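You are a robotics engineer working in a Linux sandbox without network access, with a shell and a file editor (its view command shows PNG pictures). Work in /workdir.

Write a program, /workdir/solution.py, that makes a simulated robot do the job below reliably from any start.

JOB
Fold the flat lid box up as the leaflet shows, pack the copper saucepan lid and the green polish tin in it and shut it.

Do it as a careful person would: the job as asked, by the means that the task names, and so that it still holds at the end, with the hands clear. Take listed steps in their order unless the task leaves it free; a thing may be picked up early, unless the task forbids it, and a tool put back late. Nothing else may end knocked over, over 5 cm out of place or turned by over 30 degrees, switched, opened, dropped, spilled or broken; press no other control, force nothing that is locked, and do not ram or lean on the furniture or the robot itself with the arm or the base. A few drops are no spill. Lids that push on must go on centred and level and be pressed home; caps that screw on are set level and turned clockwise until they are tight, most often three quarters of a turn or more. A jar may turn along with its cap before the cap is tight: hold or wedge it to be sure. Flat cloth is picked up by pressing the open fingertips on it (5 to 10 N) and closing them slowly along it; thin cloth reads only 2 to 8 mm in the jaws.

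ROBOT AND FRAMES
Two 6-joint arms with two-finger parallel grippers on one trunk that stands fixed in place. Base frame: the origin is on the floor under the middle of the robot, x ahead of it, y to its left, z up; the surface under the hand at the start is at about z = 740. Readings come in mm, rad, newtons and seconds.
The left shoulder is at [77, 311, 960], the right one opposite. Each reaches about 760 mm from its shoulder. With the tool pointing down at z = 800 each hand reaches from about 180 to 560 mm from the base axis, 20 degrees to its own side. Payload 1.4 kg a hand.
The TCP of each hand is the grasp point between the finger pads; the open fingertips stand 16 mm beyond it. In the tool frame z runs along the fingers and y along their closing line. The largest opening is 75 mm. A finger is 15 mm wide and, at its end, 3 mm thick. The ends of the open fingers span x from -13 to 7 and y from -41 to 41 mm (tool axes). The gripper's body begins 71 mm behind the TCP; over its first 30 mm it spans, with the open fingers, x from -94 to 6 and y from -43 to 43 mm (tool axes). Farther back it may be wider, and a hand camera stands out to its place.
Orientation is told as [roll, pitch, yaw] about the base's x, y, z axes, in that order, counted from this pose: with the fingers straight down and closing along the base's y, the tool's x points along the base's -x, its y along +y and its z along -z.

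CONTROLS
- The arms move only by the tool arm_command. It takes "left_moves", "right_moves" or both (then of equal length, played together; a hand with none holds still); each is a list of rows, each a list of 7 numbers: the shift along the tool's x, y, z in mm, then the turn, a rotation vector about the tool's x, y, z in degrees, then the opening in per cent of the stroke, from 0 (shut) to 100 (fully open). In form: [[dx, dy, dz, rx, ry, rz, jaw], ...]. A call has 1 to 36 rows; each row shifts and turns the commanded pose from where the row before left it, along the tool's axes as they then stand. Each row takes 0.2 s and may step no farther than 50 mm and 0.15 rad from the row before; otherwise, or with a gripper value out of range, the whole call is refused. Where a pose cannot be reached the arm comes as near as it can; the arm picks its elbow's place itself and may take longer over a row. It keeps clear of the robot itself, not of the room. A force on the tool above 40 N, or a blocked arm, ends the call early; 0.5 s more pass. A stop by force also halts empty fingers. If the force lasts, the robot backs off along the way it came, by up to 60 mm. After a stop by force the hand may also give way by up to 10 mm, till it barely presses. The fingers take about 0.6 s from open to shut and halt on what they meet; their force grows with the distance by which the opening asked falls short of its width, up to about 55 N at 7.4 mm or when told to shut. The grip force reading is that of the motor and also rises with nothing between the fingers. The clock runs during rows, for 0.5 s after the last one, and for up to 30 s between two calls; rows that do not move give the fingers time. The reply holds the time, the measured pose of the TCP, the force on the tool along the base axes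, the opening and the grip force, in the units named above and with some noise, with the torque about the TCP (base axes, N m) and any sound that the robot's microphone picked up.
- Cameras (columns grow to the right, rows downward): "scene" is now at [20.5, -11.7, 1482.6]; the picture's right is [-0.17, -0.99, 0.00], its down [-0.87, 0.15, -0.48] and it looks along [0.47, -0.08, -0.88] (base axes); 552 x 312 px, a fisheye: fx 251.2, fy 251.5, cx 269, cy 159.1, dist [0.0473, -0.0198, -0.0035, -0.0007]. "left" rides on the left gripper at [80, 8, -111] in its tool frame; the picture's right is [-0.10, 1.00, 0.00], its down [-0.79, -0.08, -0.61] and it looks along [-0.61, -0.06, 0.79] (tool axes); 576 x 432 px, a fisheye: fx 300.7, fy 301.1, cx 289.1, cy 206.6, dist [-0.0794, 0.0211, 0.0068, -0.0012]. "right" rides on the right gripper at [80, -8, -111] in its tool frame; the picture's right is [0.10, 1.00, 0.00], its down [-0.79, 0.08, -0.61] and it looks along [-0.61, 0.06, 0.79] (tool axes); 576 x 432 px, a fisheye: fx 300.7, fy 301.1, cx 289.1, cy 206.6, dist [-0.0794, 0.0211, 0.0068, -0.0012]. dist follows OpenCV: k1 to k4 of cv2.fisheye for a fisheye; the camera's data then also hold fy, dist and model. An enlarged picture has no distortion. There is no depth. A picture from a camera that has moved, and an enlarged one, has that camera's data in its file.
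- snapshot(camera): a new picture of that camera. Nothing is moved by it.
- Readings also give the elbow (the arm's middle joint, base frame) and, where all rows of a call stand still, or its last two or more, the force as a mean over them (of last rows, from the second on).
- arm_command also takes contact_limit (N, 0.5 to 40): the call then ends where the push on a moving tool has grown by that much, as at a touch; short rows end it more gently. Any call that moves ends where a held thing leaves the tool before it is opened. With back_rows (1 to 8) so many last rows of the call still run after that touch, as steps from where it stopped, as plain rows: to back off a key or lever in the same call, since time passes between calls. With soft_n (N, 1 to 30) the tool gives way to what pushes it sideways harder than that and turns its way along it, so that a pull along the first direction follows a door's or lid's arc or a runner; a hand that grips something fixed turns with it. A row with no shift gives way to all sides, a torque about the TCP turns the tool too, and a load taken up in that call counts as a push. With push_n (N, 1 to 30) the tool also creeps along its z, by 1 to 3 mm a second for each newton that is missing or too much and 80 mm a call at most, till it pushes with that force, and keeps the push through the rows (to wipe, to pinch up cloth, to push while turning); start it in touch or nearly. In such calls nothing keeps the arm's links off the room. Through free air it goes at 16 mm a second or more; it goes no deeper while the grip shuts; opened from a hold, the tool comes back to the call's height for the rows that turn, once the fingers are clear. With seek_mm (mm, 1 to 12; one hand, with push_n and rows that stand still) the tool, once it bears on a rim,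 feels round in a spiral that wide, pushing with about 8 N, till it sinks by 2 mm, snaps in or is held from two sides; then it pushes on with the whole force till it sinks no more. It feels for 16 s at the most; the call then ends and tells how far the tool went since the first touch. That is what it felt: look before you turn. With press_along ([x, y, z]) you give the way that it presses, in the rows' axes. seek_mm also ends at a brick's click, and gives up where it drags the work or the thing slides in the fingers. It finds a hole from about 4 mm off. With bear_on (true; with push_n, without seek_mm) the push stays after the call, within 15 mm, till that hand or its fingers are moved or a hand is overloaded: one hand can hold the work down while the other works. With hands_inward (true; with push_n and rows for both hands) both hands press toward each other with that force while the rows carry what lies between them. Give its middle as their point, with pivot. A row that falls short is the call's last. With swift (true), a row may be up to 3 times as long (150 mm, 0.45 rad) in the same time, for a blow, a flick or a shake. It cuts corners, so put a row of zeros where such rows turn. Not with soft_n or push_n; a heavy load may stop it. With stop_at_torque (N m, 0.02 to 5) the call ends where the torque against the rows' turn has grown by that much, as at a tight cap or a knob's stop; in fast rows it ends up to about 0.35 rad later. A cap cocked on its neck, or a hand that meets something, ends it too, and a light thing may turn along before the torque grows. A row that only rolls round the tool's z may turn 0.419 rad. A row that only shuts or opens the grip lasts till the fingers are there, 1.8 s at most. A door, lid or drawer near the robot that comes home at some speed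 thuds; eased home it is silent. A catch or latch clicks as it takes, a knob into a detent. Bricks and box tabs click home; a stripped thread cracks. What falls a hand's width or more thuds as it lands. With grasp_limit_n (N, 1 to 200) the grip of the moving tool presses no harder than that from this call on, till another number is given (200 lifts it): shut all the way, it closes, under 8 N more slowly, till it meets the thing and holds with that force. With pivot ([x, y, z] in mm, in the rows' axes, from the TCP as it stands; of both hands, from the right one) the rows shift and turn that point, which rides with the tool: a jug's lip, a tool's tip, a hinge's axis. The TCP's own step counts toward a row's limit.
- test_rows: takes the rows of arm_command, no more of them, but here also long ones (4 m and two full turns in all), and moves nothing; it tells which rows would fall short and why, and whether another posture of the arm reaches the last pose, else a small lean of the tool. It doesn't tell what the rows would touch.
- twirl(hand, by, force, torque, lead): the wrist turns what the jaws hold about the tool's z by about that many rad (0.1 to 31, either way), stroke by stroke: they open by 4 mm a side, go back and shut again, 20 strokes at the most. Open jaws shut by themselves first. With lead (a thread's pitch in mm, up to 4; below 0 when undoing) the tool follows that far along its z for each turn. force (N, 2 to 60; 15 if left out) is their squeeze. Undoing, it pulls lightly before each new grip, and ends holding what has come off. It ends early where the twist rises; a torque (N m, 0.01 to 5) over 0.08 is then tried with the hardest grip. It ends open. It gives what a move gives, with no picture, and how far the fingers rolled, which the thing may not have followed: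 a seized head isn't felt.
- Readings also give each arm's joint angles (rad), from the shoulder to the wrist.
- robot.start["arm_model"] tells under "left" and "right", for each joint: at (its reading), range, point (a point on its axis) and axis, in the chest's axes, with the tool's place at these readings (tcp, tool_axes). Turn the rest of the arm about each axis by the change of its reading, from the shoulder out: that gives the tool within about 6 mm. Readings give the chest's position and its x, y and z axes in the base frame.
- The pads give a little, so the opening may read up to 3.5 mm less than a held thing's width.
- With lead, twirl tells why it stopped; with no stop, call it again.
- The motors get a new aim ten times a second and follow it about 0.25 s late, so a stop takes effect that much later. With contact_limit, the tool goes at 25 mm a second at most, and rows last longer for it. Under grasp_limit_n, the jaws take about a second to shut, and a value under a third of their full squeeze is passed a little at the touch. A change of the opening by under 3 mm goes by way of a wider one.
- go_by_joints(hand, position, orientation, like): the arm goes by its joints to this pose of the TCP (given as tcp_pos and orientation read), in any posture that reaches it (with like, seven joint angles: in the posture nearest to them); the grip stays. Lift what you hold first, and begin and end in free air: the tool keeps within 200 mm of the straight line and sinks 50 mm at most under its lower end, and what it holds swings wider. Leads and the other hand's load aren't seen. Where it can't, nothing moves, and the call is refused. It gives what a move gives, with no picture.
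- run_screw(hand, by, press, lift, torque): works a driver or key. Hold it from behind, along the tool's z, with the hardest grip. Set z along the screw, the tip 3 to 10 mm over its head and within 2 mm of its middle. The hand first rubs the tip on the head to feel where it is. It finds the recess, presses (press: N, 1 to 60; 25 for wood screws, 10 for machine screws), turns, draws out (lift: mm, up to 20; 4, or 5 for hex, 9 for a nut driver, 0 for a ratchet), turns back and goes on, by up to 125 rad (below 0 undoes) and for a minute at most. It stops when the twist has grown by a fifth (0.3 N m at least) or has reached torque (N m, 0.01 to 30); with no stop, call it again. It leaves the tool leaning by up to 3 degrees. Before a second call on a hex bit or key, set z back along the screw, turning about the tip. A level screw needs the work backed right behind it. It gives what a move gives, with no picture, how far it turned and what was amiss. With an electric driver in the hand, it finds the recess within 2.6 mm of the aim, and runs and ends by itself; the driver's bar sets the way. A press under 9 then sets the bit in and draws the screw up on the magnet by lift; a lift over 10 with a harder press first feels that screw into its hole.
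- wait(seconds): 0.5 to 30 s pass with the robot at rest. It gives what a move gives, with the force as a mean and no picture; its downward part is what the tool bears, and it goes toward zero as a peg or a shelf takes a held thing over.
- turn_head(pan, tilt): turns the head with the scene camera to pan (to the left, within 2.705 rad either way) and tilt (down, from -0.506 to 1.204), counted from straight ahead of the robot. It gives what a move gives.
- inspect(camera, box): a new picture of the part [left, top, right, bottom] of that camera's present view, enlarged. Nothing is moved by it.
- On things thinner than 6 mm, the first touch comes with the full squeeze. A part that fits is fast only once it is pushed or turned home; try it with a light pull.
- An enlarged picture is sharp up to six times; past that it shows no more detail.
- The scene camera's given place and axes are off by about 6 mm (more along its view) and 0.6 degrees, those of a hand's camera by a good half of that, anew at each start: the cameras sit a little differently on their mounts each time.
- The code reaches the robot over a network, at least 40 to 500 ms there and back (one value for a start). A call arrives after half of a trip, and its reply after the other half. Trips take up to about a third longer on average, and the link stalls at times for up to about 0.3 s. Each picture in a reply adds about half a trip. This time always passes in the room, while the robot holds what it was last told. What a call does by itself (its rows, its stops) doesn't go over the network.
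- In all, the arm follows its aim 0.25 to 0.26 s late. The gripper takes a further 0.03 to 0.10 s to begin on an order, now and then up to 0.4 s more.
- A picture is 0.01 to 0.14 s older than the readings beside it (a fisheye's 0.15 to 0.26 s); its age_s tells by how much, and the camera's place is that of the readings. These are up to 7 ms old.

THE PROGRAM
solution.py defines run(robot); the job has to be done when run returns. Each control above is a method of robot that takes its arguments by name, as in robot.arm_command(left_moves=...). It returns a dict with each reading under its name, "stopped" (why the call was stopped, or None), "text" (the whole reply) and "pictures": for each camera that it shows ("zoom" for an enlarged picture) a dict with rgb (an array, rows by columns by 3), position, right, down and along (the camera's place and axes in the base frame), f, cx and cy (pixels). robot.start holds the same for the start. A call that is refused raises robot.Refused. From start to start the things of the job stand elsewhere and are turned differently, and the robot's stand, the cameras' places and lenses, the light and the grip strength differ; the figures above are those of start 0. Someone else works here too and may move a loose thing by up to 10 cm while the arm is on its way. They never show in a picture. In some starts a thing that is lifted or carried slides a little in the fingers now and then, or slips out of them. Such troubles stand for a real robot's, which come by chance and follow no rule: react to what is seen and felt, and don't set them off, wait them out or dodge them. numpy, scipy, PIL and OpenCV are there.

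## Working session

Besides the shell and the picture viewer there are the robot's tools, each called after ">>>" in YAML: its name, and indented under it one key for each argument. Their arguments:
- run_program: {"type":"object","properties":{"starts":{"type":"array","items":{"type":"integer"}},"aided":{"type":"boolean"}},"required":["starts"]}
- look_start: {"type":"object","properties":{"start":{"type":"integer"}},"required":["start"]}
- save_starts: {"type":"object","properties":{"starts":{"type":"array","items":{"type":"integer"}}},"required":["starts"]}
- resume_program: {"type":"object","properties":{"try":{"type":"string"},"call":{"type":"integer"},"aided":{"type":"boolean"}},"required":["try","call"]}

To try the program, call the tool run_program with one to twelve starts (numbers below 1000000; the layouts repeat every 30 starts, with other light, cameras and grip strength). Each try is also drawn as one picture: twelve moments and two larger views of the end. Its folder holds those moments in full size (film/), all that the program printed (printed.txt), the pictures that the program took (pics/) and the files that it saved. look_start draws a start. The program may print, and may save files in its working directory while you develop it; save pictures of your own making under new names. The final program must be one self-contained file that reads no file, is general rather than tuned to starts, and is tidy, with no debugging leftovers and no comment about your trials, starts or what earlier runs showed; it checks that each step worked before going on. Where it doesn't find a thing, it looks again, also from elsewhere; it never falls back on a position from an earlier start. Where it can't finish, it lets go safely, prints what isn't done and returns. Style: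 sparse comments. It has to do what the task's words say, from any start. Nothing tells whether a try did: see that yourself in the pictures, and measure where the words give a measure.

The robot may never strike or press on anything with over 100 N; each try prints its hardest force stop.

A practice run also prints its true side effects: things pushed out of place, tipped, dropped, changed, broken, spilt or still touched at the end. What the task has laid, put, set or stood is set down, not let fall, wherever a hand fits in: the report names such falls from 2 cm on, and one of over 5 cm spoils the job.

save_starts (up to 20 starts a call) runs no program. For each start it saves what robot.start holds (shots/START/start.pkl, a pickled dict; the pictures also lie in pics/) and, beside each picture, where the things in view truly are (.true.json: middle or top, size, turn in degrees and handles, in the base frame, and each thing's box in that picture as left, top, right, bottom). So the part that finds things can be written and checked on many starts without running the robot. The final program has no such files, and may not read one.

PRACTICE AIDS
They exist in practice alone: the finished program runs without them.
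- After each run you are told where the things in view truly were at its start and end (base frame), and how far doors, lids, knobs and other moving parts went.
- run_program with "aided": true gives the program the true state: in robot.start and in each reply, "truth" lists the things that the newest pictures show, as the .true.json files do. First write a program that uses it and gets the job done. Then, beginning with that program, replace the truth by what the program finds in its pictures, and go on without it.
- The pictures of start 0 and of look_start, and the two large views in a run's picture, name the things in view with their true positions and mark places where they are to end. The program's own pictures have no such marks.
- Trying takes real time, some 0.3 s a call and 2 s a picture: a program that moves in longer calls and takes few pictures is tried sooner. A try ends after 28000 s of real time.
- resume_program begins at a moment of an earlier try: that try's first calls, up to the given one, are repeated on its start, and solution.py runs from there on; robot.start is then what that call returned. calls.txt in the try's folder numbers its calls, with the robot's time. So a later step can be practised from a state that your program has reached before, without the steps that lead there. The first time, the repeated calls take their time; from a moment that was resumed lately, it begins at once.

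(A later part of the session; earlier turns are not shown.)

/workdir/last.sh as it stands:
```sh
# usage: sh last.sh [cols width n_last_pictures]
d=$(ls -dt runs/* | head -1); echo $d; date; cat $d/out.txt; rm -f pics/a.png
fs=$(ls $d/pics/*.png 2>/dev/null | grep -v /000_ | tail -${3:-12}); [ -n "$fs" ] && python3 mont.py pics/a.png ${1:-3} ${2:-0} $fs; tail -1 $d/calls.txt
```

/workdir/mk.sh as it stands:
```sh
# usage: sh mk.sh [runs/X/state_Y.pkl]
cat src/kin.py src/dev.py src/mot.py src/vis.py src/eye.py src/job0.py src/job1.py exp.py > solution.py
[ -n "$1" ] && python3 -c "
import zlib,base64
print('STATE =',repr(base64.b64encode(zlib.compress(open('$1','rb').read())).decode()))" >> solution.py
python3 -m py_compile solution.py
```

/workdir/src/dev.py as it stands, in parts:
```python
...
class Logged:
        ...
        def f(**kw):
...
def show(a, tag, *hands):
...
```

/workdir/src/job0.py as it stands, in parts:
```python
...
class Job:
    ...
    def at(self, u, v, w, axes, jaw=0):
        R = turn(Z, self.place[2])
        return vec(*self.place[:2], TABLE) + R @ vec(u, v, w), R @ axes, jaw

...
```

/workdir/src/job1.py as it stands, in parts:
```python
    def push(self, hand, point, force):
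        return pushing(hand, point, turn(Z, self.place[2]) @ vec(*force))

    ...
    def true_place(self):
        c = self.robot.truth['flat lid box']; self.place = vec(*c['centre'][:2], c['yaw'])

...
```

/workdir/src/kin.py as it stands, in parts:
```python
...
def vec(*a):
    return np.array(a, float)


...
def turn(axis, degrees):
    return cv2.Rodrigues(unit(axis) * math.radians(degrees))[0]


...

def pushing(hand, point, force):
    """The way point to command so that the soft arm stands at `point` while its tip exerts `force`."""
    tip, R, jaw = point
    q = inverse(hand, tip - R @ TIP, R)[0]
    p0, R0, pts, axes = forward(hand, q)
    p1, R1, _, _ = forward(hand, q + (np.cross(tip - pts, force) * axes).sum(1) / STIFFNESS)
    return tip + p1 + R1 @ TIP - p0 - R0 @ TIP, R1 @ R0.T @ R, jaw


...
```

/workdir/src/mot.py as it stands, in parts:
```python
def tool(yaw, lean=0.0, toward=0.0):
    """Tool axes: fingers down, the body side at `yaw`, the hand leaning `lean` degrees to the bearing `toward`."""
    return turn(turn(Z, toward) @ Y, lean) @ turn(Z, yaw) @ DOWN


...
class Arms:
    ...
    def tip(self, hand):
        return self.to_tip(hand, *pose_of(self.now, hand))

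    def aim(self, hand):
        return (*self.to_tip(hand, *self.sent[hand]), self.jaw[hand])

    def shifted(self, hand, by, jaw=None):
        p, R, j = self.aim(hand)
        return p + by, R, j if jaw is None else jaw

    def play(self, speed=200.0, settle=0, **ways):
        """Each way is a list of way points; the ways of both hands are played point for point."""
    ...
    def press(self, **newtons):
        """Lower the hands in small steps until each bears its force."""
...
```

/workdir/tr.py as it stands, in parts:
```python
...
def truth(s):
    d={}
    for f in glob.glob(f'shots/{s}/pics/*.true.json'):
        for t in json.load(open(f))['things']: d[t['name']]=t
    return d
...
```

```bash
cd /workdir && cat src/vis.py src/eye.py src/job0.py src/job1.py exp.py
```

```text
class Camera:
    def __init__(self, picture):
        self.rgb = np.asarray(picture['rgb'])
        self.p = np.array(picture['position'], float)
        self.R = Rot.from_matrix(np.column_stack([picture[k] for k in ('right', 'down', 'along')])).as_matrix()
        self.f = vec(picture['f'], picture.get('fy', picture['f']))
        self.c = vec(picture['cx'], picture['cy'])
        self.k = np.array(picture['dist']) if picture.get('model') == 'fisheye' else None

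    def bend(self, t):
        return t * (1 + np.polyval([*self.k[::-1], 0], t * t))

    def project(self, P):
        d = (P - self.p) @ self.R
        if self.k is None:
            return self.c + self.f * d[..., :2] / np.maximum(d[..., 2:], 1e-3)
        r = np.hypot(d[..., :1], d[..., 1:2]) + 1e-9
        return self.c + self.f * d[..., :2] * self.bend(np.minimum(np.arctan2(r, d[..., 2:]), 1.5)) / r

    def rays(self, px):
        d = (np.asarray(px, float) - self.c) / self.f
        if self.k is not None:
            r = np.linalg.norm(d, axis=-1, keepdims=True) + 1e-9
            t = np.linspace(0, 1.45, 300)
            d = d * np.tan(np.interp(r, self.bend(t), t)) / r
        return np.concatenate([d, np.ones_like(d[..., :1])], -1) @ self.R.T

    def on_level(self, px, z):
        d = self.rays(px)
        return self.p + d * (z - self.p[2]) / d[..., 2:]

    def inside(self, px, margin=3):
        ok = ((px > margin) & (px < vec(*self.rgb.shape[1::-1]) - 1 - margin)).all(-1)
        return ok if self.k is None else ok & (np.linalg.norm((px - self.c) / self.f, axis=-1) < 0.97)


def sample(image, px):
    px = np.asarray(px, np.float32)
    flat = px.reshape(-1, px.shape[-2], 2)
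    out = cv2.remap(image, flat[..., 0], flat[..., 1], cv2.INTER_LINEAR, borderMode=cv2.BORDER_REPLICATE)
    return out.reshape(px.shape[:-1] + image.shape[2:])


def mirrored(half):
    return half + [(-u, v) for u, v in half[::-1]]


def blank_panels():
    """name: (parent, point on the crease, direction away from it, outline); u runs across the blank, v toward the lid."""
    panels = {
        'base': (None, (0, 0), (0, 1), mirrored([(101.5, -86.6), (101.5, 86.6)])),
        'front': ('base', (0, -86.6), (0, -1), mirrored([(103, -141.7), (103, -86.6)])),
        'top': ('front', (0, -141.7), (0, -1), mirrored([(99.3, -148.4), (99.5, -141.7)])),
        'inner': ('top', (0, -148.4), (0, -1), mirrored([(38.5, -202.3), (41, -205), (71.5, -205), (74, -202.3), (96.3, -202.3), (99.3, -148.4)])),
        'back': ('base', (0, 86.6), (0, 1), mirrored([(101.5, 86.6), (101.5, 141.6)])),
        'lid': ('back', (0, 141.6), (0, 1), mirrored([(97.2, 141.6), (97.2, 304.7)])),
        'flap': ('lid', (0, 304.7), (0, 1), mirrored([(92.5, 304.7), (81, 351.7)])),
    }
    for s, tag in ((1, '+'), (-1, '-')):
        def at(points, t=1):
            return [(s * u, t * v) for u, v in points][::s * t]
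        ear = [(104.3, 83.3), (155.3, 83.3), (155.3, 123.5), (145, 143.3), (104.3, 143.3)]
        wing = [(97.2, 148), (106, 150), (116, 156.5), (125.5, 167), (135, 181.5), (144.3, 199.5), (144.3, 280), (97.2, 298)]
        panels['side' + tag] = ('base', (s * 101.5, 0), (s, 0), at([(101.5, -83.3), (157, -83.3), (157, 83.3), (101.5, 83.3)]))
        panels['front ear' + tag] = ('side' + tag, (s * 130, -83.3), (0, -1), at(ear, -1))
        panels['back ear' + tag] = ('side' + tag, (s * 130, 83.3), (0, 1), at(ear))
        panels['wing' + tag] = ('lid', (s * 97.2, 223), (s, 0), at(wing))
    return panels


PANELS = blank_panels()
HALF = 1.4


def free_edges(step=6.0):
    """For each panel, points on its cut edges and their outward normals."""
    edges = {}
    for name, (_, _, _, outline) in PANELS.items():
        rows = []
        for a, b in zip(np.array(outline, float), np.roll(outline, -1, 0)):
            n = round(np.linalg.norm(b - a) / step)
            out = unit([b[1] - a[1], a[0] - b[0]])
            for t in (np.arange(n) + 0.5) / max(n, 1):
                p = a + t * (b - a)
                if all(cv2.pointPolygonTest(np.float32(o[3]), tuple(map(float, p + 5 * out)), True) < -0.5 for o in PANELS.values()):
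                    rows.append([*p, 0, *out, 0])
        edges[name] = np.array(rows).reshape(-1, 6)
    return edges


EDGES = free_edges()


def cardness(rgb):
    c = rgb.astype(np.float32)
    return (c[..., 0] - c[..., 2]) / (c.sum(-1) + 150)


FLAT = np.vstack(list(EDGES.values()))


def flat_outline(x, y, yaw):
    R = turn(Z, yaw)
    return FLAT[:, :3] @ R.T + vec(x, y, TABLE + 2 * HALF), FLAT[:, 3:] @ R.T


def image_normals(cam, P, along, out):
    px = cam.project(P)
    t = cam.project(P + along) - px
    n = t[:, ::-1] * vec(1, -1) / (np.linalg.norm(t, axis=1, keepdims=True) + 1e-9)
    return px, n * np.where(((cam.project(P + out) - px) * n).sum(1, keepdims=True) < 0, -1, 1)


def fit_flat(cam, place, spread, reaches):
    """Fit the flat blank's outline by moving the camera (first six of `spread`) and the blank (last three)."""
    p0, R0, K = cam.p, cam.R, cardness(cam.rgb)

    def outline(x):
        x = x * spread
        cam.p, cam.R = p0 + R0 @ x[:3], R0 @ spin(np.radians(x[3:6]))
        return flat_outline(*(place + x[6:]))

    def residuals(x):
        return np.r_[((cam.project(outline(x)[0][ok]) - hit[ok]) * n[ok]).sum(1) * 6 / reach, 0.5 * x]

    x = np.zeros(9)
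    for reach in reaches:
        P, N = outline(x)
        px, n = image_normals(cam, P, np.cross(Z, N), N)
        blur = 0.6 + reach / 20
        soft = cv2.GaussianBlur(K, (0, 0), blur)
        line = px[:, None] + np.linspace(-reach, reach, 61)[:, None] * n[:, None]
        step = sample(soft, line - 1.5 * blur * n[:, None]) - sample(soft, line + 1.5 * blur * n[:, None])
        step *= (sample(cam.hidden, line) == 0) & cam.inside(line)
        best = step.argmax(1)
        hit = line[np.arange(len(P)), best]
        ok = (step.max(1) > 0.04) & (best % 60 > 0) & cam.inside(px) & (sample(cam.hidden, px) == 0)
        x = least_squares(residuals, x, loss='cauchy').x
    return x * spread, int((abs(residuals(x)[:-9]) < 1.5).sum())


def find_flat(cam):
    """Rough place and yaw of the flat blank from a view of the whole table."""
    gx, gy = np.meshgrid(np.arange(-250, 1100, 5), np.arange(-750, 750, 5), indexing='ij')
    px = cam.project(np.stack([gx, gy, 0 * gx + TABLE], -1))
    K = sample(cardness(cam.rgb), px)
    seen = cam.inside(px) & (gx > 190) & (sample(cam.hidden, px) == 0)
    K = np.clip((K - np.median(K[seen & (gx < 900) & (abs(gy) < 550)]) - 0.06) / 0.03, -1, 1) * seen
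    best = (-1, None)
    for yaw in range(-180, 180, 3):
        shape = np.zeros((161, 161), np.uint8)
        for _, _, _, outline in PANELS.values():
            cv2.fillPoly(shape, [np.int32(np.round(np.array(outline) @ turn(Z, yaw)[1::-1, :2].T / 5 + 80))], 1)
        mask = 2 * shape.astype(np.float32) - cv2.dilate(shape, np.ones((9, 9), np.uint8))
        _, score, _, (j, i) = cv2.minMaxLoc(cv2.matchTemplate(K.astype(np.float32), mask / np.float32(shape.sum()), cv2.TM_CCORR))
        if score > best[0]:
            best = score, vec(gx[i + 80, 0], gy[0, j + 80], yaw)
    return best


def fingertip_pixels(cam):
    """The two open fingertips in a hand camera that is posed in tool axes."""
    grey = cam.rgb.astype(np.float32).mean(2)
    found = []
    for corner in TIP_CORNERS:
        grid = np.stack(np.meshgrid(np.arange(-25, 25, 0.25), np.arange(-28, 30, 0.25)), -1) + cam.project(corner)
        patch = sample(grey, grid)
        light, dark = np.median(patch[:40]), np.percentile(patch[-40:], 10)
        count, labels, stats, _ = cv2.connectedComponentsWithStats(np.uint8(patch < 0.6 * light + 0.4 * dark))
        if count < 2 or light < 2 * dark or np.ptp(np.percentile(patch[:40], [2, 98])) > 0.4 * light:
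            found.append([np.nan] * 2)
            continue
        ys, xs = np.nonzero(labels == 1 + stats[1:, 4].argmax())
        found.append(grid[0, 0] + vec(xs[ys < ys.min() + 10].mean(), ys.min()) / 4 if ys.min() > 8 else [np.nan] * 2)
    return found


TIP_CORNERS = np.array([[7.0, -39, 16], [7.0, 39, 16]])


def mounted(cam, error):
    cam.p, cam.R = cam.p + cam.R @ error[:3], cam.R @ spin(np.radians(error[3:6]))
    return cam


class Eyes:
    """Hands out pictures whose camera poses are corrected, with the robot's own parts masked."""

    def __init__(self, robot, arms):
        self.robot, self.arms = robot, arms
        self.mount = {name: np.zeros(6) for name in ('scene', *HANDS)}
        self.wide = None

    def correct(self, name, picture):
        cam = mounted(Camera(picture), self.mount[name])
        if name in HANDS:
            p, R = pose_of(self.arms.now, name)
            tp, tR = true_pose(name, p, R, self.arms.error[name])
            cam.p, cam.R = tp + tR @ R.T @ (cam.p - p), tR @ R.T @ cam.R
        cam.hidden = np.zeros(cam.rgb.shape[:2], np.uint8)
        for h in HANDS:
            balls = arm_balls(h, *self.arms.tip(h), self.arms.now[h + '_opening'] / 0.75)
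            ring = np.array([math.cos(a) * cam.R[:, 0] + math.sin(a) * cam.R[:, 1] for a in np.arange(12) * math.pi / 6])
            for part in BALL_GROUPS[:3] if h == name else BALL_GROUPS:
                rim = (balls[part, None, :3] + (balls[part, None, 3:] + 4) * ring).reshape(-1, 3)
                rim = rim[(rim - cam.p) @ cam.R[:, 2] > 20]
                if len(rim) > 2:
                    cv2.fillConvexPoly(cam.hidden, cv2.convexHull(np.int32(np.clip(cam.project(rim), -9000, 9000))), 255)
        return cam

    def look(self, name):
        self.picture = self.robot.snapshot(camera=name)['pictures'][name]
        cam = self.correct(name, self.picture)
        if name == 'scene':
            self.wide = cam
        return cam

    def zoom(self, points, margin=8):
        px = self.wide.project(points)
        box = np.clip(np.r_[px.min(0) - margin, px.max(0) + margin], 0, self.wide.rgb.shape[1::-1] * 2)
        return self.correct('scene', self.robot.inspect(camera='scene', box=[int(b) for b in box])['pictures']['zoom'])

    def sight_blank(self, hand, place):
        """One calibration view: the read TCP pose, the camera in tool axes, and its pose as the blank tells it."""
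        cam = self.look(hand)
        _, support = fit_flat(cam, place, vec(10, 10, 10, 4, 4, 4, 0, 0, 0), (45, 30, 20, 12, 6, 3, 3))
        p, R = pose_of(self.arms.now, hand)
        own = Camera(self.picture)
        own.p, own.R = R.T @ (own.p - p), R.T @ own.R
        return (p, R, own, cam) if support > 60 else None

    def calibrate(self, hand, views):
        spread = np.r_[np.radians([0.6, 0.7, 0.7, 3, 1.2, 3]), 14, 8, 6, 3.5, 3.5, 4.5, 0.35, 0.35, 0.35]
        tips = np.ma.median(np.ma.masked_invalid([fingertip_pixels(v[2]) for v in views]), 0)
        own = views[0][2]
        p0, R0 = own.p, own.R

        def residuals(x):
            own.p, own.R = p0, R0
            mounted(own, (x * spread)[9:])
            out = []
            for p, R, _, cam in views:
                tp, tR = true_pose(hand, p, R, x * spread)
                out += [*(tp + tR @ own.p - cam.p), *np.degrees(rotvec(tR @ own.R @ cam.R.T)) * 3]
            return np.r_[out, 3 * (own.project(TIP_CORNERS) - tips).filled(0).ravel(), 0.7 * x]

        fit = least_squares(residuals, np.zeros(15))
        fit = least_squares(residuals, fit.x, loss='cauchy', f_scale=2.5)
        self.arms.error[hand], self.mount[hand] = np.split(fit.x * spread, [9])
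        return float(np.median(abs(fit.fun[:6 * len(views)])))


SIGN = {'left': -1, 'right': 1}


class Job:
    def __init__(self, robot):
        self.robot = robot
        self.arms = Arms(robot)
        self.eyes = Eyes(robot, self.arms)

    def park(self, *hands, jaw=100):
        self.arms.play(**{h: [(vec(270, -470 * SIGN[h], 930), tool(-20 * SIGN[h]), jaw)] for h in hands})

    def survey(self):
        self.park(*HANDS)
        self.robot.turn_head(pan=0.1, tilt=1.1)
        score, place = find_flat(self.eyes.look('scene'))
        cam = self.eyes.zoom(flat_outline(*place)[0])
        x, support = fit_flat(cam, place, vec(5, 5, 8, 0.5, 0.5, 0.5, 50, 50, 20), (20, 12, 6, 3, 3))
        self.eyes.mount['scene'], self.place = x[:6], place + x[6:]
        say('blank', round(score, 2), place, self.place, support, x[:6])

    def find_blank(self):
        score, place = find_flat(self.eyes.look('scene'))
        cam = self.eyes.zoom(flat_outline(*place)[0])
        x, support = fit_flat(cam, place, vec(0, 0, 0, 0, 0, 0, 50, 50, 20), (20, 12, 6, 3, 3))
        self.place = place + x[6:]
        say('blank', round(score, 2), place, self.place, support, self.robot.angles())

    def at(self, u, v, w, axes, jaw=0):
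        R = turn(Z, self.place[2])
        return vec(*self.place[:2], TABLE) + R @ vec(u, v, w), R @ axes, jaw

    def calibrate(self):
        for h in HANDS:
            s, views = SIGN[h], []
            for x, y, z, yaw, lean, toward in ((-20, -70, 90, -45, 10, -130), (0, -40, 100, 0, 40, -90), (30, 0, 100, 35, 25, -140),
                                               (0, -50, 100, 90, 25, -150), (-30, -70, 90, 80, 5, -90), (-20, -30, 110, 10, 5, -130)):
                tip = vec(min(self.place[0], 430) + x, self.place[1] + s * y + (90 if h == 'left' else 0), TABLE + z)
                self.arms.play(settle=1, **{h: [(tip, tool(s * yaw, lean, s * toward), 100)]})
                views.append(self.eyes.sight_blank(h, self.place))
            views = [v for v in views if v]
            e = self.eyes.calibrate(h, views)
            say(h, len(views), round(e, 2), np.degrees(self.arms.error[h][:6]), self.arms.error[h][6:], self.eyes.mount[h])
            self.park(h)

    def push(self, hand, point, force):
        return pushing(hand, point, turn(Z, self.place[2]) @ vec(*force))

    def hold(self, hand, u, v, axes, newtons=15):
        spot = self.at(u, v, 3, axes)
        self.arms.play(**{hand: [self.at(u, v, w, axes) for w in (100, 20, 11, 6, 3)] + [self.push(hand, spot, (0, 0, -newtons * k)) for k in (0.3, 0.6, 0.9)]})
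        self.arms.press(**{hand: newtons})
        self.held = spot
        show(self.arms, 'hold', hand)

    def release(self, hand):
        p, R, j = self.held
        self.arms.play(**{hand: [(p + 3 * Z, R, j), (p + 100 * Z, R, j)]})

    def true_place(self):
        c = self.robot.truth['flat lid box']; self.place = vec(*c['centre'][:2], c['yaw'])

    def prise(self, hand, edge, bearing, axes, rolls):
        """Pinch a flat edge against a fingertip that presses the card down, and roll it up off the table."""
        a, out = self.arms, turn(Z, bearing) @ X

        def pose(roll, width, lift, jaw):
            S = turn(np.cross(out, Z), roll)
            p = vec(*edge, 3 + lift + 3 * math.sin(math.radians(roll))) - (68.5 - (75 - width) / 2 + 6 * (roll > 0)) * out + S @ out * width / 2
            return self.at(*p, S @ axes, jaw)
        a.play(**{hand: [pose(-2.5, 75, lift, 100) for lift in (80, 20, 10, 5, 1, -3, -6)]})
        a.press(**{hand: 18})
        lift = a.aim(hand)[0][2] - pose(-2.5, 75, 0, 0)[0][2]
        for roll in rolls:
            a.play(settle=1, grasp_limit_n=13, **{hand: [pose(-2.5, 75, lift, 40)]})
            width = a.now[hand + '_opening']; show(a, 'grip', hand)
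            a.play(settle=8, **{hand: [pose(r, width, lift + 1, 40) for r in np.linspace(3, roll, 4)]})
            show(a, ('rolled', a.now[hand + '_gripper_force']), hand)
            a.play(**{hand: [pose(roll / 2, width, lift + 1, 40), pose(0, width, lift, 40), pose(-2.5, 75, lift, 100)]}); show(a, 'back', hand)
        a.play(**{hand: [pose(-2.5, 75, 3, 100), pose(-2.5, 75, 80, 100)]})


def go(job, a, robot):
    W = job.at
    h = 'right'
    for s in (1, -1):
        job.true_place()
        job.prise(h, (157 * s, -40), 90 - 90 * s, tool(90, 6, -90), (12,) if s > 0 else (12, 16))
        job.true_place()
        job.hold('left', -20 * s, 60, tool(-80, 25, 90))
        def P(du, w, jaw, force=(0, 0)):
            return job.push(h, W(s * (101.5 + du - jaw * 0.375), -50, w + jaw * 0.02, turn(Y, 3 * s) @ tool(90, 12, -90), jaw), (s * force[0], 0, force[1]))
        def arc(th, r=55.5, jaw=100, push=6, lag=5):
            c, n = math.cos(math.radians(th)), math.sin(math.radians(th))
            up = min(4, th / 8)
            return P(r * c, r * n - lag + 3, jaw, (-push * c - up * n, up * c))
        a.play(right=[P(66, w, 100) for w in (80, 20, 10, 6, 4)]); show(a, 'down', h)
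        a.play(right=[P(55, 4, 100), P(55, 4, 100, (-6, 0))]); show(a, 'in', h)
        a.play(right=[arc(t) for t in (12, 20, 28, 35)]); show(a, 35, h)
        a.play(right=[arc(*t) for t in ((50, 55, 80, 5), (70, 53, 55, 3), (90, 50, 30, 0))]); show(a, 90, h)
        a.play(right=[arc(t, 44, 30, 0, 0) for t in (105, 120, 135, 142)], settle=18); show(a, 140, h)
        a.play(right=[P(0, 50, 30), P(25, 60, 30), P(25, 100, 100)]); show(a, 'free', h)
        job.release('left')
        mark(job, f'side{s}')
```

View /workdir/start0/pics/000_scene.png

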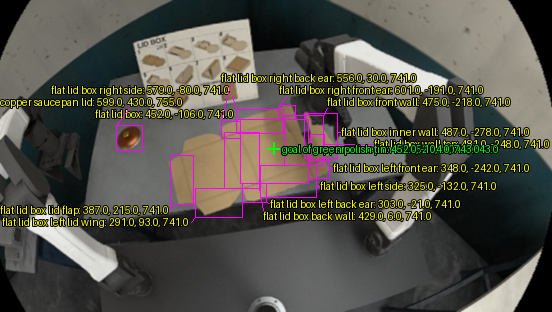

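```bash
cd /workdir && ls pics runs && cat plan.py tr.py mont.py exp_pinch.py && python3 -c "
from tr import truth
import json
for t in truth(0): print(t)
" | cut -c1-420
```

```text
pics:
a.png
b.png
m0.png
m1.png

runs:
003_start0
004_start0
005_start22
006_start22
007_start22
008_start1
009_start25
010_start1
010_start21
010_start22
011_start21
012_start1
012_start21
012_start22
013_start1
014_start1
015_start1
016_start1
017_start1
018_start1
019_start1
020_start1
021_start1
022_start1
023_start1
024_start1
025_start1
026_start1
027_start1
028_start21
exec(open('src/kin.py').read()); exec(open('src/mot.py').read())
np.set_printoptions(precision=0,suppress=True,linewidth=200)
def check(c,yaw,L=None,R=None,tag=''):
    Rb=turn(Z,yaw); c=vec(*c,740); s=tag; B={}
    for h,w in (('left',L),('right',R)):
        if w is None: continue
        tip=c+Rb@vec(*w[:3]); S=Rb@w[3]; j=w[4] if len(w)>4 else 0
        q,sp=inverse(h,tip-S@TIP,S); B[h]=arm_balls(h,tip,S,j)
        m=np.minimum(q-LIMITS[:,0],LIMITS[:,1]-q)
        s+=f' {h[0]} q{np.degrees(q)} lim{np.degrees(m.min()):.0f} spare{sp:.0f} low{(B[h][70:,2]-B[h][70:,3]).min()-740:.0f} minx{(B[h][:100,0]-B[h][:100,3]).min():.0f}'
    if len(B)==2: s+=f" gap{gap(B['left'],B['right']):.0f}"
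    print(s)
import json,glob
def truth(s):
    d={}
    for f in glob.glob(f'shots/{s}/pics/*.true.json'):
        for t in json.load(open(f))['things']: d[t['name']]=t
    return d
if __name__=='__main__':
  import pickle
  for s in range(30):
    d=truth(s); st=pickle.load(open(f'shots/{s}/start.pkl','rb'))
    print('---',s, st['left_tcp_pos'], st['right_tcp_pos'], st['chest position'], st['head pan, tilt'])
    for n,t in d.items():
        if 'moves' not in t: print('  ',n,t.get('centre',t.get('top')),t['size'],t['yaw'],t.get('foot_top_z'))
import sys,cv2,numpy as np
def mont(fs,out,cols=3,w=None):
    ims=[cv2.imread(f) if isinstance(f,str) else f for f in fs]
    W=w or max(i.shape[1] for i in ims)
    ims=[cv2.resize(i,(W,int(i.shape[0]*W/i.shape[1])),interpolation=cv2.INTER_AREA) for i in ims]
    H=max(i.shape[0] for i in ims)
    o=np.zeros((H*((len(ims)+cols-1)//cols),W*cols,3),np.uint8)
    for k,i in enumerate(ims):
        if isinstance(fs[k],str): cv2.putText(i,fs[k].split('/')[-1][:-4],(4,14),0,0.5,(0,255,255),1)
        o[k//cols*H:k//cols*H+i.shape[0],k%cols*W:k%cols*W+W]=i
    cv2.imwrite(out,o)
if __name__=='__main__':
    mont(sys.argv[4:],sys.argv[1],int(sys.argv[2]),int(sys.argv[3]) or None)


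def hold(job, h, u, v, R, N=18):
    a, W = job.arms, job.at
    a.play(**{h: [W(u, v, w, R) for w in (100, 20, 11, 6, 3)] + [pushing(h, W(u, v, 3, R), -Z * N * k) for k in (0.3, 0.6, 1)]})
    show(a, 'hold', h)
    a.press(**{h: N - 3})


def side_pose(job, h, s, du, w, jaw, force=(0, 0), roll=-8, V=-40, lean=5):
    R = turn(Y, -s * roll) @ tool(90, lean, -90)
    p = vec(s * (101.5 + du), V, w) + turn(Y, -s * roll) @ vec(-s * jaw * 0.375, 0, 0)
    return pushing(h, job.at(*p, R, jaw), turn(Z, job.place[2]) @ vec(s * force[0], 0, force[1]))


def go(job, a, robot):
    W = job.at
    h = 'right'
    for s, lims in ((1, (11, 13, 13, 13, 13, 13, 13, 13, 13, 13, 13, 13, 13)),):
        def pose(roll, gap, dz, inset, V=-10, jaw=None):
            S = turn(Y, -s * roll); R = S @ tool(90, 3, -90)
            p = vec(s * (101.5 - inset), V, 3 + 3 * math.sin(math.radians(max(roll, 0)))) + S @ vec(s * gap / 2, 0, 0)
            return W(p[0], p[1], p[2] + dz, R, gap / 0.75 if jaw is None else jaw)
        def rep(tag):
            show(a, (tag, a.now['right_opening'], a.now['right_gripper_force']), 'right')
        try:
            c = robot.truth['flat lid box']; job.place = vec(*c['centre'][:2], c['yaw'])
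            i0 = 13
            a.play(right=[pose(-2.5, 75, z, i0) for z in (70, 20, 10, 5, 1, -3, -6)])
            a.press(right=19); dz = a.aim('right')[0][2] - pose(-2.5, 75, 0, i0)[0][2]
            rep(f'down {dz:.1f}')
            a.play(right=[pose(-2.5, 75, dz, i0, jaw=0)], grasp_limit_n=lims[0], settle=1); rep('grip')
            g = a.now['right_opening']
            for roll, lim in zip((5, 12, 12, 12, 14, 16, 18, 21, 24, 28, 32, 36, 40), lims):
                dz += np.clip((a.now['right_ft_force'][2] - 20) / 3, -1.5, 1.5)
                a.play(right=[pose(roll, g, dz, i0 - (75 - g) / 2 + 10, jaw=0)], grasp_limit_n=lim); rep(roll)
                if a.now['right_opening'] < 48: say(a.now['text'][-300:]); break
            p, R, j = a.aim('right')
            a.play(right=[(p + 8 * Z, R, 100), (p + 70 * Z, R, 100)], settle=1); rep('open')
        except Stopped as e:
            rep(e); a.play(right=[a.shifted('right', 0, 100), a.shifted('right', 70 * Z, 100)]); rep('up')
flat lid box
copper saucepan lid
flat lid box inside
green polish tin
flat lid box left front ear
flat lid box left side
flat lid box front wall
flat lid box wall top
flat lid box inner wall
flat lid box left back ear
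flat lid box back wall
flat lid box right front ear
flat lid box right side
flat lid box lid flap
flat lid box left lid wing
flat lid box right back ear
```

```bash
cd /workdir
python3 -c "
from tr import truth
for s in range(30):
    d=truth(s); b=d['flat lid box']; f=lambda n:[round(x) for x in d[n].get('centre',d[n].get('top'))[:2]] if n in d else None
    print(s,f('flat lid box'),round(b['yaw']),f('copper saucepan lid'),f('green polish tin'),end=' | ')
print(truth(0)['copper saucepan lid'],truth(0)['green polish tin'],truth(0)['flat lid box'],truth(0)['flat lid box left side'])
"
cat > exp.py <<'E'


def go(job, a, robot):
    h = 'right'
    for s in (1, -1):
        job.true_place()
        edge, out, axes = (157 * s, -30), s * X, tool(90, 4, -90)

        def pose(roll, width, lift, jaw=None):
            S = turn(np.cross(out, Z), roll)
            p = vec(*edge, 3 + lift + 3 * math.sin(math.radians(roll))) - min(68.5, max(width, 56)) * out + S @ out * width / 2
            return job.at(*p, S @ axes, (jaw or width) / 0.75)
        def rep(tag):
            show(a, (tag, a.now['right_opening'], a.now['right_gripper_force']), 'right')
        a.play(**{h: [pose(-2.5, 75, lift) for lift in (80, 20, 10, 5, 1, -3, -6)]})
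        a.press(**{h: 19})
        lift = a.aim(h)[0][2] - pose(-2.5, 75, 0)[0][2]
        rep(f'down {lift:.1f}')
        a.play(settle=1, **{h: [pose(-2.5, 65, lift)]}); rep('grip')
        a.play(settle=1, **{h: [pose(r, w, lift + 1) for r, w in zip(np.linspace(0, 30, 14), np.linspace(64.5, 57, 14))]}); rep('rolled')
        robot.wait(seconds=3); rep('wait')
        a.play(**{h: [a.shifted(h, 8 * Z, 100), pose(-2.5, 75, 3), pose(-2.5, 75, 80)]}); rep('up')
E
sh mk.sh runs/012_start1/state_cal.pkl
```

```text
0 [452, -106] 11 [599, 430] [643, -286] | 1 [333, -13] -8 [421, 488] [524, -278] | 2 [457, -174] 34 [578, 359] [411, -450] | 3 [491, 97] -1 [557, 531] [393, -323] | 4 [435, 12] 16 [413, 445] [550, -381] | 5 [399, 105] 27 [507, 529] [354, -139] | 6 [364, -111] 8 [351, 386] [282, -383] | 7 [410, 31] -24 [441, 558] [308, -210] | 8 [476, 86] -11 [428, 511] [494, -330] | 9 [509, 12] 28 [724, 340] [601, -287] | 10 [429, 107] -27 [361, 495] [478, -234] | 11 [431, 17] -10 [451, 428] [602, -223] | 12 [491, 71] -1 [427, 512] [422, -285] | 13 [326, -13] 14 [329, 412] [259, -358] | 14 [363, 100] 7 [516, 495] [385, -284] | 15 [471, -157] -17 [429, 416] [554, -455] | 16 [449, -150] 28 [377, 382] [553, -483] | 17 [412, -109] 16 [407, 410] [407, -403] | 18 [479, 108] 6 [607, 599] [436, -167] | 19 [504, -27] 33 [455, 443] [562, -337] | 20 [486, 41] 18 [504, 495] [505, -271] | 21 [379, -1] -12 [353, 476] [512, -229] | 22 [360, 1] 5 [578, 376] [387, -323] | 23 [483, 128] -11 [396, 625] [371, -277] | 24 [505, -10] 29 [604, 366] [466, -371] | 25 [478, -24] 7 [453, 441] [624, -309] | 26 [456, -29] -6 [444, 472] [592, -218] | 27 [475, -92] 33 [475, 375] [580, -361] | 28 [505, -107] 21 [415, 317] [433, -440] | 29 [417, -74] -6 [493, 387] [474, -357] | {'name': 'copper saucepan lid', 'centre':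 [599.0, 430.0, 755.0], 'size': [110.0, 107.0, 30.0], 'yaw': -57.0, 'tilt': 0, 'foot_top_z': [740.0, 770.0], 'box': [235, 232, 306, 282]} {'name': 'green polish tin', 'centre': [643.0, -286.0, 749.0], 'size': [48.0, 48.0, 18.0], 'yaw': -33.0, 'tilt': 0, 'foot_top_z': [740.0, 758.0], 'box': [21, 261, 37, 279]} {'name': 'flat lid box', 'centre': [452.0, -106.0, 741.0], 'size': [203.0, 173.0, 3.0], 'yaw': 11.0, 'tilt': 0, 'foot_top_z': [740.0, 743.0], 'box': [-10, 149, 65, 255]} {'name': 'flat lid box left side', 'centre': [325.0, -132.0, 741.0], 'moves': 'turns', 'axis': [-0.2, 0.98, 0.0], 'pivot': [353.0, -126.0, 741.0], 'now': 0.0, 'shut_open': [90.0, 0.0], 'box': [-23, 133, 14, 187]}
```

>>> resume_program:
  try: "012_start1"
  call: 32
  aided: true

```text
start 1: the program ran to its end; ended at 66 s after 7 calls; force stops 1, the hardest at 40 N; side effects: lid box is still touched; picture: runs/029_start1/film.png
truly, at the start (base frame, mm): flat lid box middle [333.0, -13.0, 741.0], turned -8.0 degrees; copper saucepan lid middle [421.0, 488.0, 755.0], turned -132.0 degrees; flat lid box inside top [333.0, -11.0, 743.0], turned -8.0 degrees; green polish tin middle [524.0, -278.0, 749.0], turned 120.0 degrees; flat lid box front wall middle [317.0, -126.0, 741.0], turned to -0.0 degrees (shut 90.0, open 0.0); flat lid box wall top middle [313.0, -157.0, 741.0], turned to -0.0 degrees (shut 90.0, open 0.0); flat lid box inner wall middle [309.0, -187.0, 741.0], turned to -0.0 degrees (shut 90.0, open 0.0); flat lid box left front ear middle [190.0, -107.0, 741.0], turned to -0.0 degrees (shut 90.0, open 0.0); flat lid box right front ear middle [445.0, -142.0, 741.0], turned to -0.0 degrees (shut 90.0, open 0.0); flat lid box left side middle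 [205.0, 5.0, 741.0], turned to 0.0 degrees (shut 90.0, open 0.0); flat lid box right side middle [461.0, -31.0, 741.0], turned to 0.0 degrees (shut 90.0, open 0.0); flat lid box back wall middle [349.0, 100.0, 741.0], turned to -0.0 degrees (shut 90.0, open 0.0); flat lid box left back ear middle [221.0, 116.0, 741.0], turned to 0.0 degrees (shut 90.0, open 0.0); flat lid box right back ear middle [476.0, 81.0, 741.0], turned to 0.0 degrees (shut 90.0, open 0.0); flat lid box lid flap middle [378.0, 312.0, 741.0], turned to 0.0 degrees (shut 90.0, open 0.0); flat lid box lid middle [364.0, 208.0, 741.0], turned to 0.0 degrees (shut 90.0, open 0.0)
truly, at the end (base frame, mm): flat lid box middle [337.0, -14.0, 741.0], turned -7.0 degrees; copper saucepan lid middle [421.0, 488.0, 755.0], turned -132.0 degrees; flat lid box inside top [337.0, -12.0, 743.0], turned -7.0 degrees; green polish tin middle [524.0, -278.0, 749.0], turned 120.0 degrees; flat lid box right side middle [465.0, -31.0, 742.0], turned to 0.1 degrees (shut 90.0, open 0.0); flat lid box right front ear middle [450.0, -142.0, 742.0], turned to 0.0 degrees (shut 90.0, open 0.0); flat lid box front wall middle [322.0, -127.0, 742.0], turned to 0.1 degrees (shut 90.0, open 0.0); flat lid box right back ear middle [479.0, 81.0, 742.0], turned to 0.1 degrees (shut 90.0, open 0.0); flat lid box wall top middle [318.0, -158.0, 742.0], turned to -0.0 degrees (shut 90.0, open 0.0); flat lid box inner wall middle [314.0, -188.0, 742.0], turned to -0.0 degrees (shut 90.0, open 0.0); flat lid box back wall middle [351.0, 99.0, 742.0], turned to 0.0 degrees (shut 90.0, open 0.0); flat lid box left side middle [209.0, 3.0, 742.0], turned to 0.0 degrees (shut 90.0, open 0.0); flat lid box left front ear middle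 [194.0, -109.0, 742.0], turned to 0.1 degrees (shut 90.0, open 0.0); leaflet middle [689.0, 19.0, 873.0], turned -81.0 degrees; flat lid box right lid wing middle [483.0, 195.0, 742.0], turned to 0.0 degrees (shut 90.0, open 0.0); flat lid box lid flap middle [379.0, 311.0, 742.0], turned to 0.0 degrees (shut 90.0, open 0.0)
truly, parts that move: flat lid box front wall turns from 90 (shut) to 0 (open) degrees: -0 at the start, -0 to 0.1 on the way, 0.1 at the end; flat lid box wall top turns from 90 (shut) to 0 (open) degrees: -0 at the start, -0 to -0 on the way, -0 at the end; flat lid box inner wall turns from 90 (shut) to 0 (open) degrees: -0 at the start, -0 to -0 on the way, -0 at the end; flat lid box left front ear turns from 90 (shut) to 0 (open) degrees: -0 at the start, -0 to 0.1 on the way, 0.1 at the end; flat lid box right front ear turns from 90 (shut) to 0 (open) degrees: -0 at the start, -0 to -0 on the way, 0 at the end; flat lid box left side turns from 90 (shut) to 0 (open) degrees: 0 at the start, 0 to 0 on the way, 0 at the end; flat lid box right side turns from 90 (shut) to 0 (open) degrees: 0 at the start, 0 to 0.3 on the way, 0.1 at the end; flat lid box back wall turns from 90 (shut) to 0 (open) degrees: -0 at the start, -0 to 0.1 on the way, 0 at the end
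```

```bash
cd /workdir && sh last.sh
```

```text
runs/029_start1
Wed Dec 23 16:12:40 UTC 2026
37 ('down -14.5', 74.6, 0.1) r at [125.6 -31.9 -0 ] o75 err [-0 -2 13] F [-6 -2 19]  | 333,-13,0 y-8 t0 
38 ('grip', 67.3, 14.7) r at [122.4 -31.4 -0 ] o67 err [0 -2 13] F [3 5 21]  | 335,-14,0 y-8 t0 
   ! 39 stops so far: 1, the hardest at 40 N | stopped in row 14 (right hand): the force on the tool passed its limit at 40 N (the readings are from after the stop); the commanded pose is now the measured one
<run_path>.Stopped: stopped in row 14 (right hand): the force on the tool passed its limit at 40 N (the readings are from after the stop); the commanded pose is now the measured one
 [230, 669, 300]
39 crash l at [-124.1 472.7 190.1] o75 err [1 0 0] F [-1 0 -0] r at [117.5 -33.2 18.2] o57 err [0 0 0] F [-2 1 5]  | 337,-14,0 y-7 t0 
== MARK end call 39 time 65.5 | 337,-14,0 y-7 t0 
real time 15.483113050460815 calls 39
39 65.5 s arm_command
```

```bash
cd /workdir && python3 - <<'E'
s=open('src/kin.py').read()
s=s.replace('''def pushing(hand, point, force):
    """The way point to command so that the soft arm stands at `point` while its tip exerts `force`."""''','''def pushing(hand, point, force, offset=0):
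    """The way point to command so that the soft arm stands at `point` while it exerts `force` at `offset` from its tip."""''')
s=s.replace("np.cross(tip - pts, force)","np.cross(tip + offset - pts, force)")
open('src/kin.py','w').write(s)
s=open('src/job1.py').read()
s=s.replace('''def push(self, hand, point, force):
        return pushing(hand, point, turn(Z, self.place[2]) @ vec(*force))''','''def push(self, hand, point, force, offset=(0, 0, 0)):
        R = turn(Z, self.place[2])
        return pushing(hand, point, R @ vec(*force), R @ vec(*offset))''')
open('src/job1.py','w').write(s)
E
cat > exp.py <<'E'


def go(job, a, robot):
    h = 'right'
    for s in (1, ):
        job.true_place()
        edge, out, axes = (157 * s, -30), s * X, tool(90, 4, -90)

        def pose(roll, width, lift, N=0, jaw=None):
            S = turn(np.cross(out, Z), roll)
            p = vec(*edge, 3 + lift + 3 * math.sin(math.radians(roll))) - min(68.5, max(width, 56)) * out + S @ out * width / 2
            return job.push(h, job.at(*p, S @ axes, (jaw or width) / 0.75), -N * Z, -S @ out * width / 2)
        def rep(tag):
            B = turn(Z, job.place[2]).T @ a.tip(h)[1] @ axes.T
            show(a, (tag, a.now['right_opening'], a.now['right_gripper_force'], round(math.degrees(math.asin((B @ out)[2])), 1)), 'right')
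        a.play(**{h: [pose(-3, 75, lift) for lift in (80, 20, 10, 5, 1)] + [pose(-3, 75, 0, N) for N in (5, 10, 15)]})
        rep('ff')
        a.press(**{h: 18})
        lift = a.aim(h)[0][2] - pose(-3, 75, 0, 15)[0][2]
        rep(f'down {lift:.1f}')
        a.play(settle=1, **{h: [pose(-3, 67, lift, 15, 65)]}); rep('grip')
        for r0, r1, jaw in ((0, 8, 65), (10, 18, 61.9), (20, 28, 58.8), (30, 38, 55.7)):
            w = a.now['right_opening']
            a.play(**{h: [pose(r, w, lift, 15, jaw) for r in np.linspace(r0, r1, 4)]}); rep('rolled')
        robot.wait(seconds=3); rep('wait')
        a.play(**{h: [pose(r1, w, 1, 0, jaw), pose(r1, 75, 3), pose(-2.5, 75, 3), pose(-2.5, 75, 80)]}); rep('up')
E
sh mk.sh runs/012_start1/state_cal.pkl
```

```text
(no output)
```

>>> resume_program:
  try: "012_start1"
  call: 32
  aided: true

```text
start 1: the program ran to its end; ended at 71 s after 8 calls; force stops 0; side effects: none; picture: runs/030_start1/film.png
truly, at the start (base frame, mm): flat lid box middle [333.0, -13.0, 741.0], turned -8.0 degrees; copper saucepan lid middle [421.0, 488.0, 755.0], turned -132.0 degrees; flat lid box inside top [333.0, -11.0, 743.0], turned -8.0 degrees; green polish tin middle [524.0, -278.0, 749.0], turned 120.0 degrees; flat lid box front wall middle [317.0, -126.0, 741.0], turned to -0.0 degrees (shut 90.0, open 0.0); flat lid box wall top middle [313.0, -157.0, 741.0], turned to -0.0 degrees (shut 90.0, open 0.0); flat lid box inner wall middle [309.0, -187.0, 741.0], turned to -0.0 degrees (shut 90.0, open 0.0); flat lid box left front ear middle [190.0, -107.0, 741.0], turned to -0.0 degrees (shut 90.0, open 0.0); flat lid box right front ear middle [445.0, -142.0, 741.0], turned to -0.0 degrees (shut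 90.0, open 0.0); flat lid box left side middle [205.0, 5.0, 741.0], turned to 0.0 degrees (shut 90.0, open 0.0); flat lid box right side middle [461.0, -31.0, 741.0], turned to 0.0 degrees (shut 90.0, open 0.0); flat lid box back wall middle [349.0, 100.0, 741.0], turned to -0.0 degrees (shut 90.0, open 0.0); flat lid box left back ear middle [221.0, 116.0, 741.0], turned to 0.0 degrees (shut 90.0, open 0.0); flat lid box right back ear middle [476.0, 81.0, 741.0], turned to 0.0 degrees (shut 90.0, open 0.0); flat lid box lid flap middle [378.0, 312.0, 741.0], turned to 0.0 degrees (shut 90.0, open 0.0); flat lid box lid middle [364.0, 208.0, 741.0], turned to 0.0 degrees (shut 90.0, open 0.0)
truly, at the end (base frame, mm): flat lid box middle [334.0, -13.0, 742.0], turned -8.0 degrees; copper saucepan lid middle [421.0, 488.0, 755.0], turned -132.0 degrees; flat lid box inside top [334.0, -11.0, 743.0], turned -8.0 degrees; green polish tin middle [524.0, -278.0, 749.0], turned 120.0 degrees; flat lid box right side middle [462.0, -30.0, 744.0], turned to 6.1 degrees (shut 90.0, open 0.0); flat lid box right front ear middle [447.0, -142.0, 744.0], turned to 0.0 degrees (shut 90.0, open 0.0); flat lid box front wall middle [319.0, -126.0, 742.0], turned to 0.1 degrees (shut 90.0, open 0.0); flat lid box right back ear middle [477.0, 81.0, 744.0], turned to 0.0 degrees (shut 90.0, open 0.0); flat lid box wall top middle [315.0, -157.0, 742.0], turned to -0.0 degrees (shut 90.0, open 0.0); flat lid box inner wall middle [310.0, -187.0, 742.0], turned to -0.0 degrees (shut 90.0, open 0.0); flat lid box back wall middle [349.0, 100.0, 742.0], turned to -0.0 degrees (shut 90.0, open 0.0); leaflet middle [689.0, 19.0, 873.0], turned -81.0 degrees; flat lid box left side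 middle [206.0, 4.0, 742.0], turned to 0.0 degrees (shut 90.0, open 0.0); flat lid box lid flap middle [378.0, 312.0, 741.0], turned to -0.0 degrees (shut 90.0, open 0.0); flat lid box right lid wing middle [482.0, 196.0, 742.0], turned to 0.0 degrees (shut 90.0, open 0.0); flat lid box left front ear middle [191.0, -107.0, 742.0], turned to 0.0 degrees (shut 90.0, open 0.0)
truly, parts that move: flat lid box front wall turns from 90 (shut) to 0 (open) degrees: -0 at the start, -0 to 0.1 on the way, 0.1 at the end; flat lid box wall top turns from 90 (shut) to 0 (open) degrees: -0 at the start, -0 to -0 on the way, -0 at the end; flat lid box inner wall turns from 90 (shut) to 0 (open) degrees: -0 at the start, -0 to -0 on the way, -0 at the end; flat lid box left front ear turns from 90 (shut) to 0 (open) degrees: -0 at the start, -0 to -0 on the way, 0 at the end; flat lid box right front ear turns from 90 (shut) to 0 (open) degrees: -0 at the start, -0 to -0 on the way, 0 at the end; flat lid box left side turns from 90 (shut) to 0 (open) degrees: 0 at the start, 0 to 0 on the way, 0 at the end; flat lid box right side turns from 90 (shut) to 0 (open) degrees: 0 at the start, 0 to 24.7 on the way, 6.1 at the end; flat lid box back wall turns from 90 (shut) to 0 (open) degrees: -0 at the start, -0 to -0 on the way, -0 at the end
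```

```bash
cd /workdir && sh last.sh
```

```text
runs/030_start1
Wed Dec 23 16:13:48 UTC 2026
33 ('ff', 74.6, 0.0, -2.2) r at [126.7 -32.7 0.5] o75 err [-2 -3 12] F [1 4 18]  | 333,-13,0 y-8 t0 
33 ('down -0.0', 74.6, 0.0, -2.2) r at [126.7 -32.7 0.5] o75 err [-2 -3 12] F [1 4 18]  | 333,-13,0 y-8 t0 
34 ('grip', 66.0, 8.1, -2.4) r at [123.8 -32 0.5] o66 err [0 -3 12] F [3 5 19]  | 335,-14,0 y-8 t0 
35 ('rolled', 65.7, 5.1, 7.6) r at [120.6 -30.2 7 ] o66 err [6 1 11] F [4 3 19]  | 335,-14,0 y-8 t0 S+=12
36 ('rolled', 63.0, 7.9, 17.9) r at [119 -30.4 12.6] o63 err [13 2 14] F [2 1 18]  | 335,-14,0 y-8 t0 S+=25
37 ('rolled', 58.4, 0.0, 27.9) r at [118.6 -32.2 17 ] o58 err [17 2 17] F [-0 2 18]  | 334,-13,0 y-8 t0 S+=6
38 ('rolled', 54.5, 0.0, 37.1) r at [114.9 -32.7 19.6] o54 err [17 2 21] F [-4 1 20]  | 334,-13,0 y-8 t0 S+=6
39 ('wait', 54.5, 0.0, 37.1) r at [114.9 -32.7 19.6] o54 err [17 2 21] F [-4 1 20]  | 334,-13,0 y-8 t0 S+=6
40 ('up', 74.9, 0.0, -2.8) r at [123.6 -31.9 79.9] o75 err [-1 -2 -1] F [1 1 -3]  | 334,-13,1 y-8 t0 S+=6
== MARK end call 40 time 71.2 | 334,-13,1 y-8 t0 S+=6
real time 23.275038957595825 calls 40
40 71.2 s arm_command
```

```bash
cd /workdir && python3 - <<'E'
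s=open('exp.py').read()
s=s.replace("min(68.5, max(width, 56))","min(68.5, width)")
s=s.replace('''for r0, r1, jaw in ((0, 8, 65), (10, 18, 61.9), (20, 28, 58.8), (30, 38, 55.7)):
            w = a.now['right_opening']
''','''for r0, r1, jaw in ((0, 9, 64), (10, 12, 51), (14, 22, 51), (24, 32, 51), (34, 42, 51)):
            w = a.now['right_opening'] if jaw > 60 else 53
''').replace("15, 65)]","15, 64)]")
open('exp.py','w').write(s)
E
sh mk.sh runs/012_start1/state_cal.pkl
```

```text
(no output)
```

>>> resume_program:
  try: "012_start1"
  call: 32
  aided: true

```text
start 1: the program ran to its end; ended at 73 s after 9 calls; force stops 0; side effects: none; picture: runs/031_start1/film.png
truly, at the start (base frame, mm): flat lid box middle [333.0, -13.0, 741.0], turned -8.0 degrees; copper saucepan lid middle [421.0, 488.0, 755.0], turned -132.0 degrees; flat lid box inside top [333.0, -11.0, 743.0], turned -8.0 degrees; green polish tin middle [524.0, -278.0, 749.0], turned 120.0 degrees; flat lid box front wall middle [317.0, -126.0, 741.0], turned to -0.0 degrees (shut 90.0, open 0.0); flat lid box wall top middle [313.0, -157.0, 741.0], turned to -0.0 degrees (shut 90.0, open 0.0); flat lid box inner wall middle [309.0, -187.0, 741.0], turned to -0.0 degrees (shut 90.0, open 0.0); flat lid box left front ear middle [190.0, -107.0, 741.0], turned to -0.0 degrees (shut 90.0, open 0.0); flat lid box right front ear middle [445.0, -142.0, 741.0], turned to -0.0 degrees (shut 90.0, open 0.0); flat lid box left side middle [205.0, 5.0, 741.0], turned to 0.0 degrees (shut 90.0, open 0.0); flat lid box right side middle [461.0, -31.0, 741.0], turned to 0.0 degrees (shut 90.0, open 0.0); flat lid box back wall middle [349.0, 100.0, 741.0], turned to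 -0.0 degrees (shut 90.0, open 0.0); flat lid box left back ear middle [221.0, 116.0, 741.0], turned to 0.0 degrees (shut 90.0, open 0.0); flat lid box right back ear middle [476.0, 81.0, 741.0], turned to 0.0 degrees (shut 90.0, open 0.0); flat lid box lid flap middle [378.0, 312.0, 741.0], turned to 0.0 degrees (shut 90.0, open 0.0); flat lid box lid middle [364.0, 208.0, 741.0], turned to 0.0 degrees (shut 90.0, open 0.0)
truly, at the end (base frame, mm): flat lid box middle [330.0, -12.0, 742.0], turned -8.0 degrees; copper saucepan lid middle [421.0, 488.0, 755.0], turned -132.0 degrees; flat lid box inside top [331.0, -10.0, 743.0], turned -8.0 degrees; green polish tin middle [524.0, -278.0, 749.0], turned 120.0 degrees; flat lid box right side middle [458.0, -30.0, 742.0], turned to 0.1 degrees (shut 90.0, open 0.0); flat lid box right front ear middle [442.0, -141.0, 742.0], turned to 0.1 degrees (shut 90.0, open 0.0); flat lid box front wall middle [314.0, -125.0, 742.0], turned to 0.0 degrees (shut 90.0, open 0.0); flat lid box right back ear middle [474.0, 82.0, 742.0], turned to 0.0 degrees (shut 90.0, open 0.0); flat lid box wall top middle [310.0, -155.0, 742.0], turned to -0.0 degrees (shut 90.0, open 0.0); flat lid box inner wall middle [306.0, -185.0, 742.0], turned to -0.0 degrees (shut 90.0, open 0.0); flat lid box back wall middle [346.0, 102.0, 742.0], turned to -0.0 degrees (shut 90.0, open 0.0); leaflet middle [689.0, 19.0, 873.0], turned -81.0 degrees; flat lid box left side middle [202.0, 7.0, 742.0], turned to 0.0 degrees (shut 90.0, open 0.0); flat lid box lid flap middle [376.0, 313.0, 741.0], turned to -0.0 degrees (shut 90.0, open 0.0); flat lid box right lid wing middle [479.0, 196.0, 742.0], turned to 0.0 degrees (shut 90.0, open 0.0);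 flat lid box left front ear middle [187.0, -105.0, 742.0], turned to 0.1 degrees (shut 90.0, open 0.0)
truly, parts that move: flat lid box front wall turns from 90 (shut) to 0 (open) degrees: -0 at the start, -0 to -0 on the way, 0 at the end; flat lid box wall top turns from 90 (shut) to 0 (open) degrees: -0 at the start, -0 to -0 on the way, -0 at the end; flat lid box inner wall turns from 90 (shut) to 0 (open) degrees: -0 at the start, -0 to -0 on the way, -0 at the end; flat lid box left front ear turns from 90 (shut) to 0 (open) degrees: -0 at the start, -0 to 0.1 on the way, 0.1 at the end; flat lid box right front ear turns from 90 (shut) to 0 (open) degrees: -0 at the start, -0 to 0.1 on the way, 0.1 at the end; flat lid box left side turns from 90 (shut) to 0 (open) degrees: 0 at the start, 0 to 0 on the way, 0 at the end; flat lid box right side turns from 90 (shut) to 0 (open) degrees: 0 at the start, 0 to 13.8 on the way, 0.1 at the end; flat lid box back wall turns from 90 (shut) to 0 (open) degrees: -0 at the start, -0 to -0 on the way, -0 at the end
```

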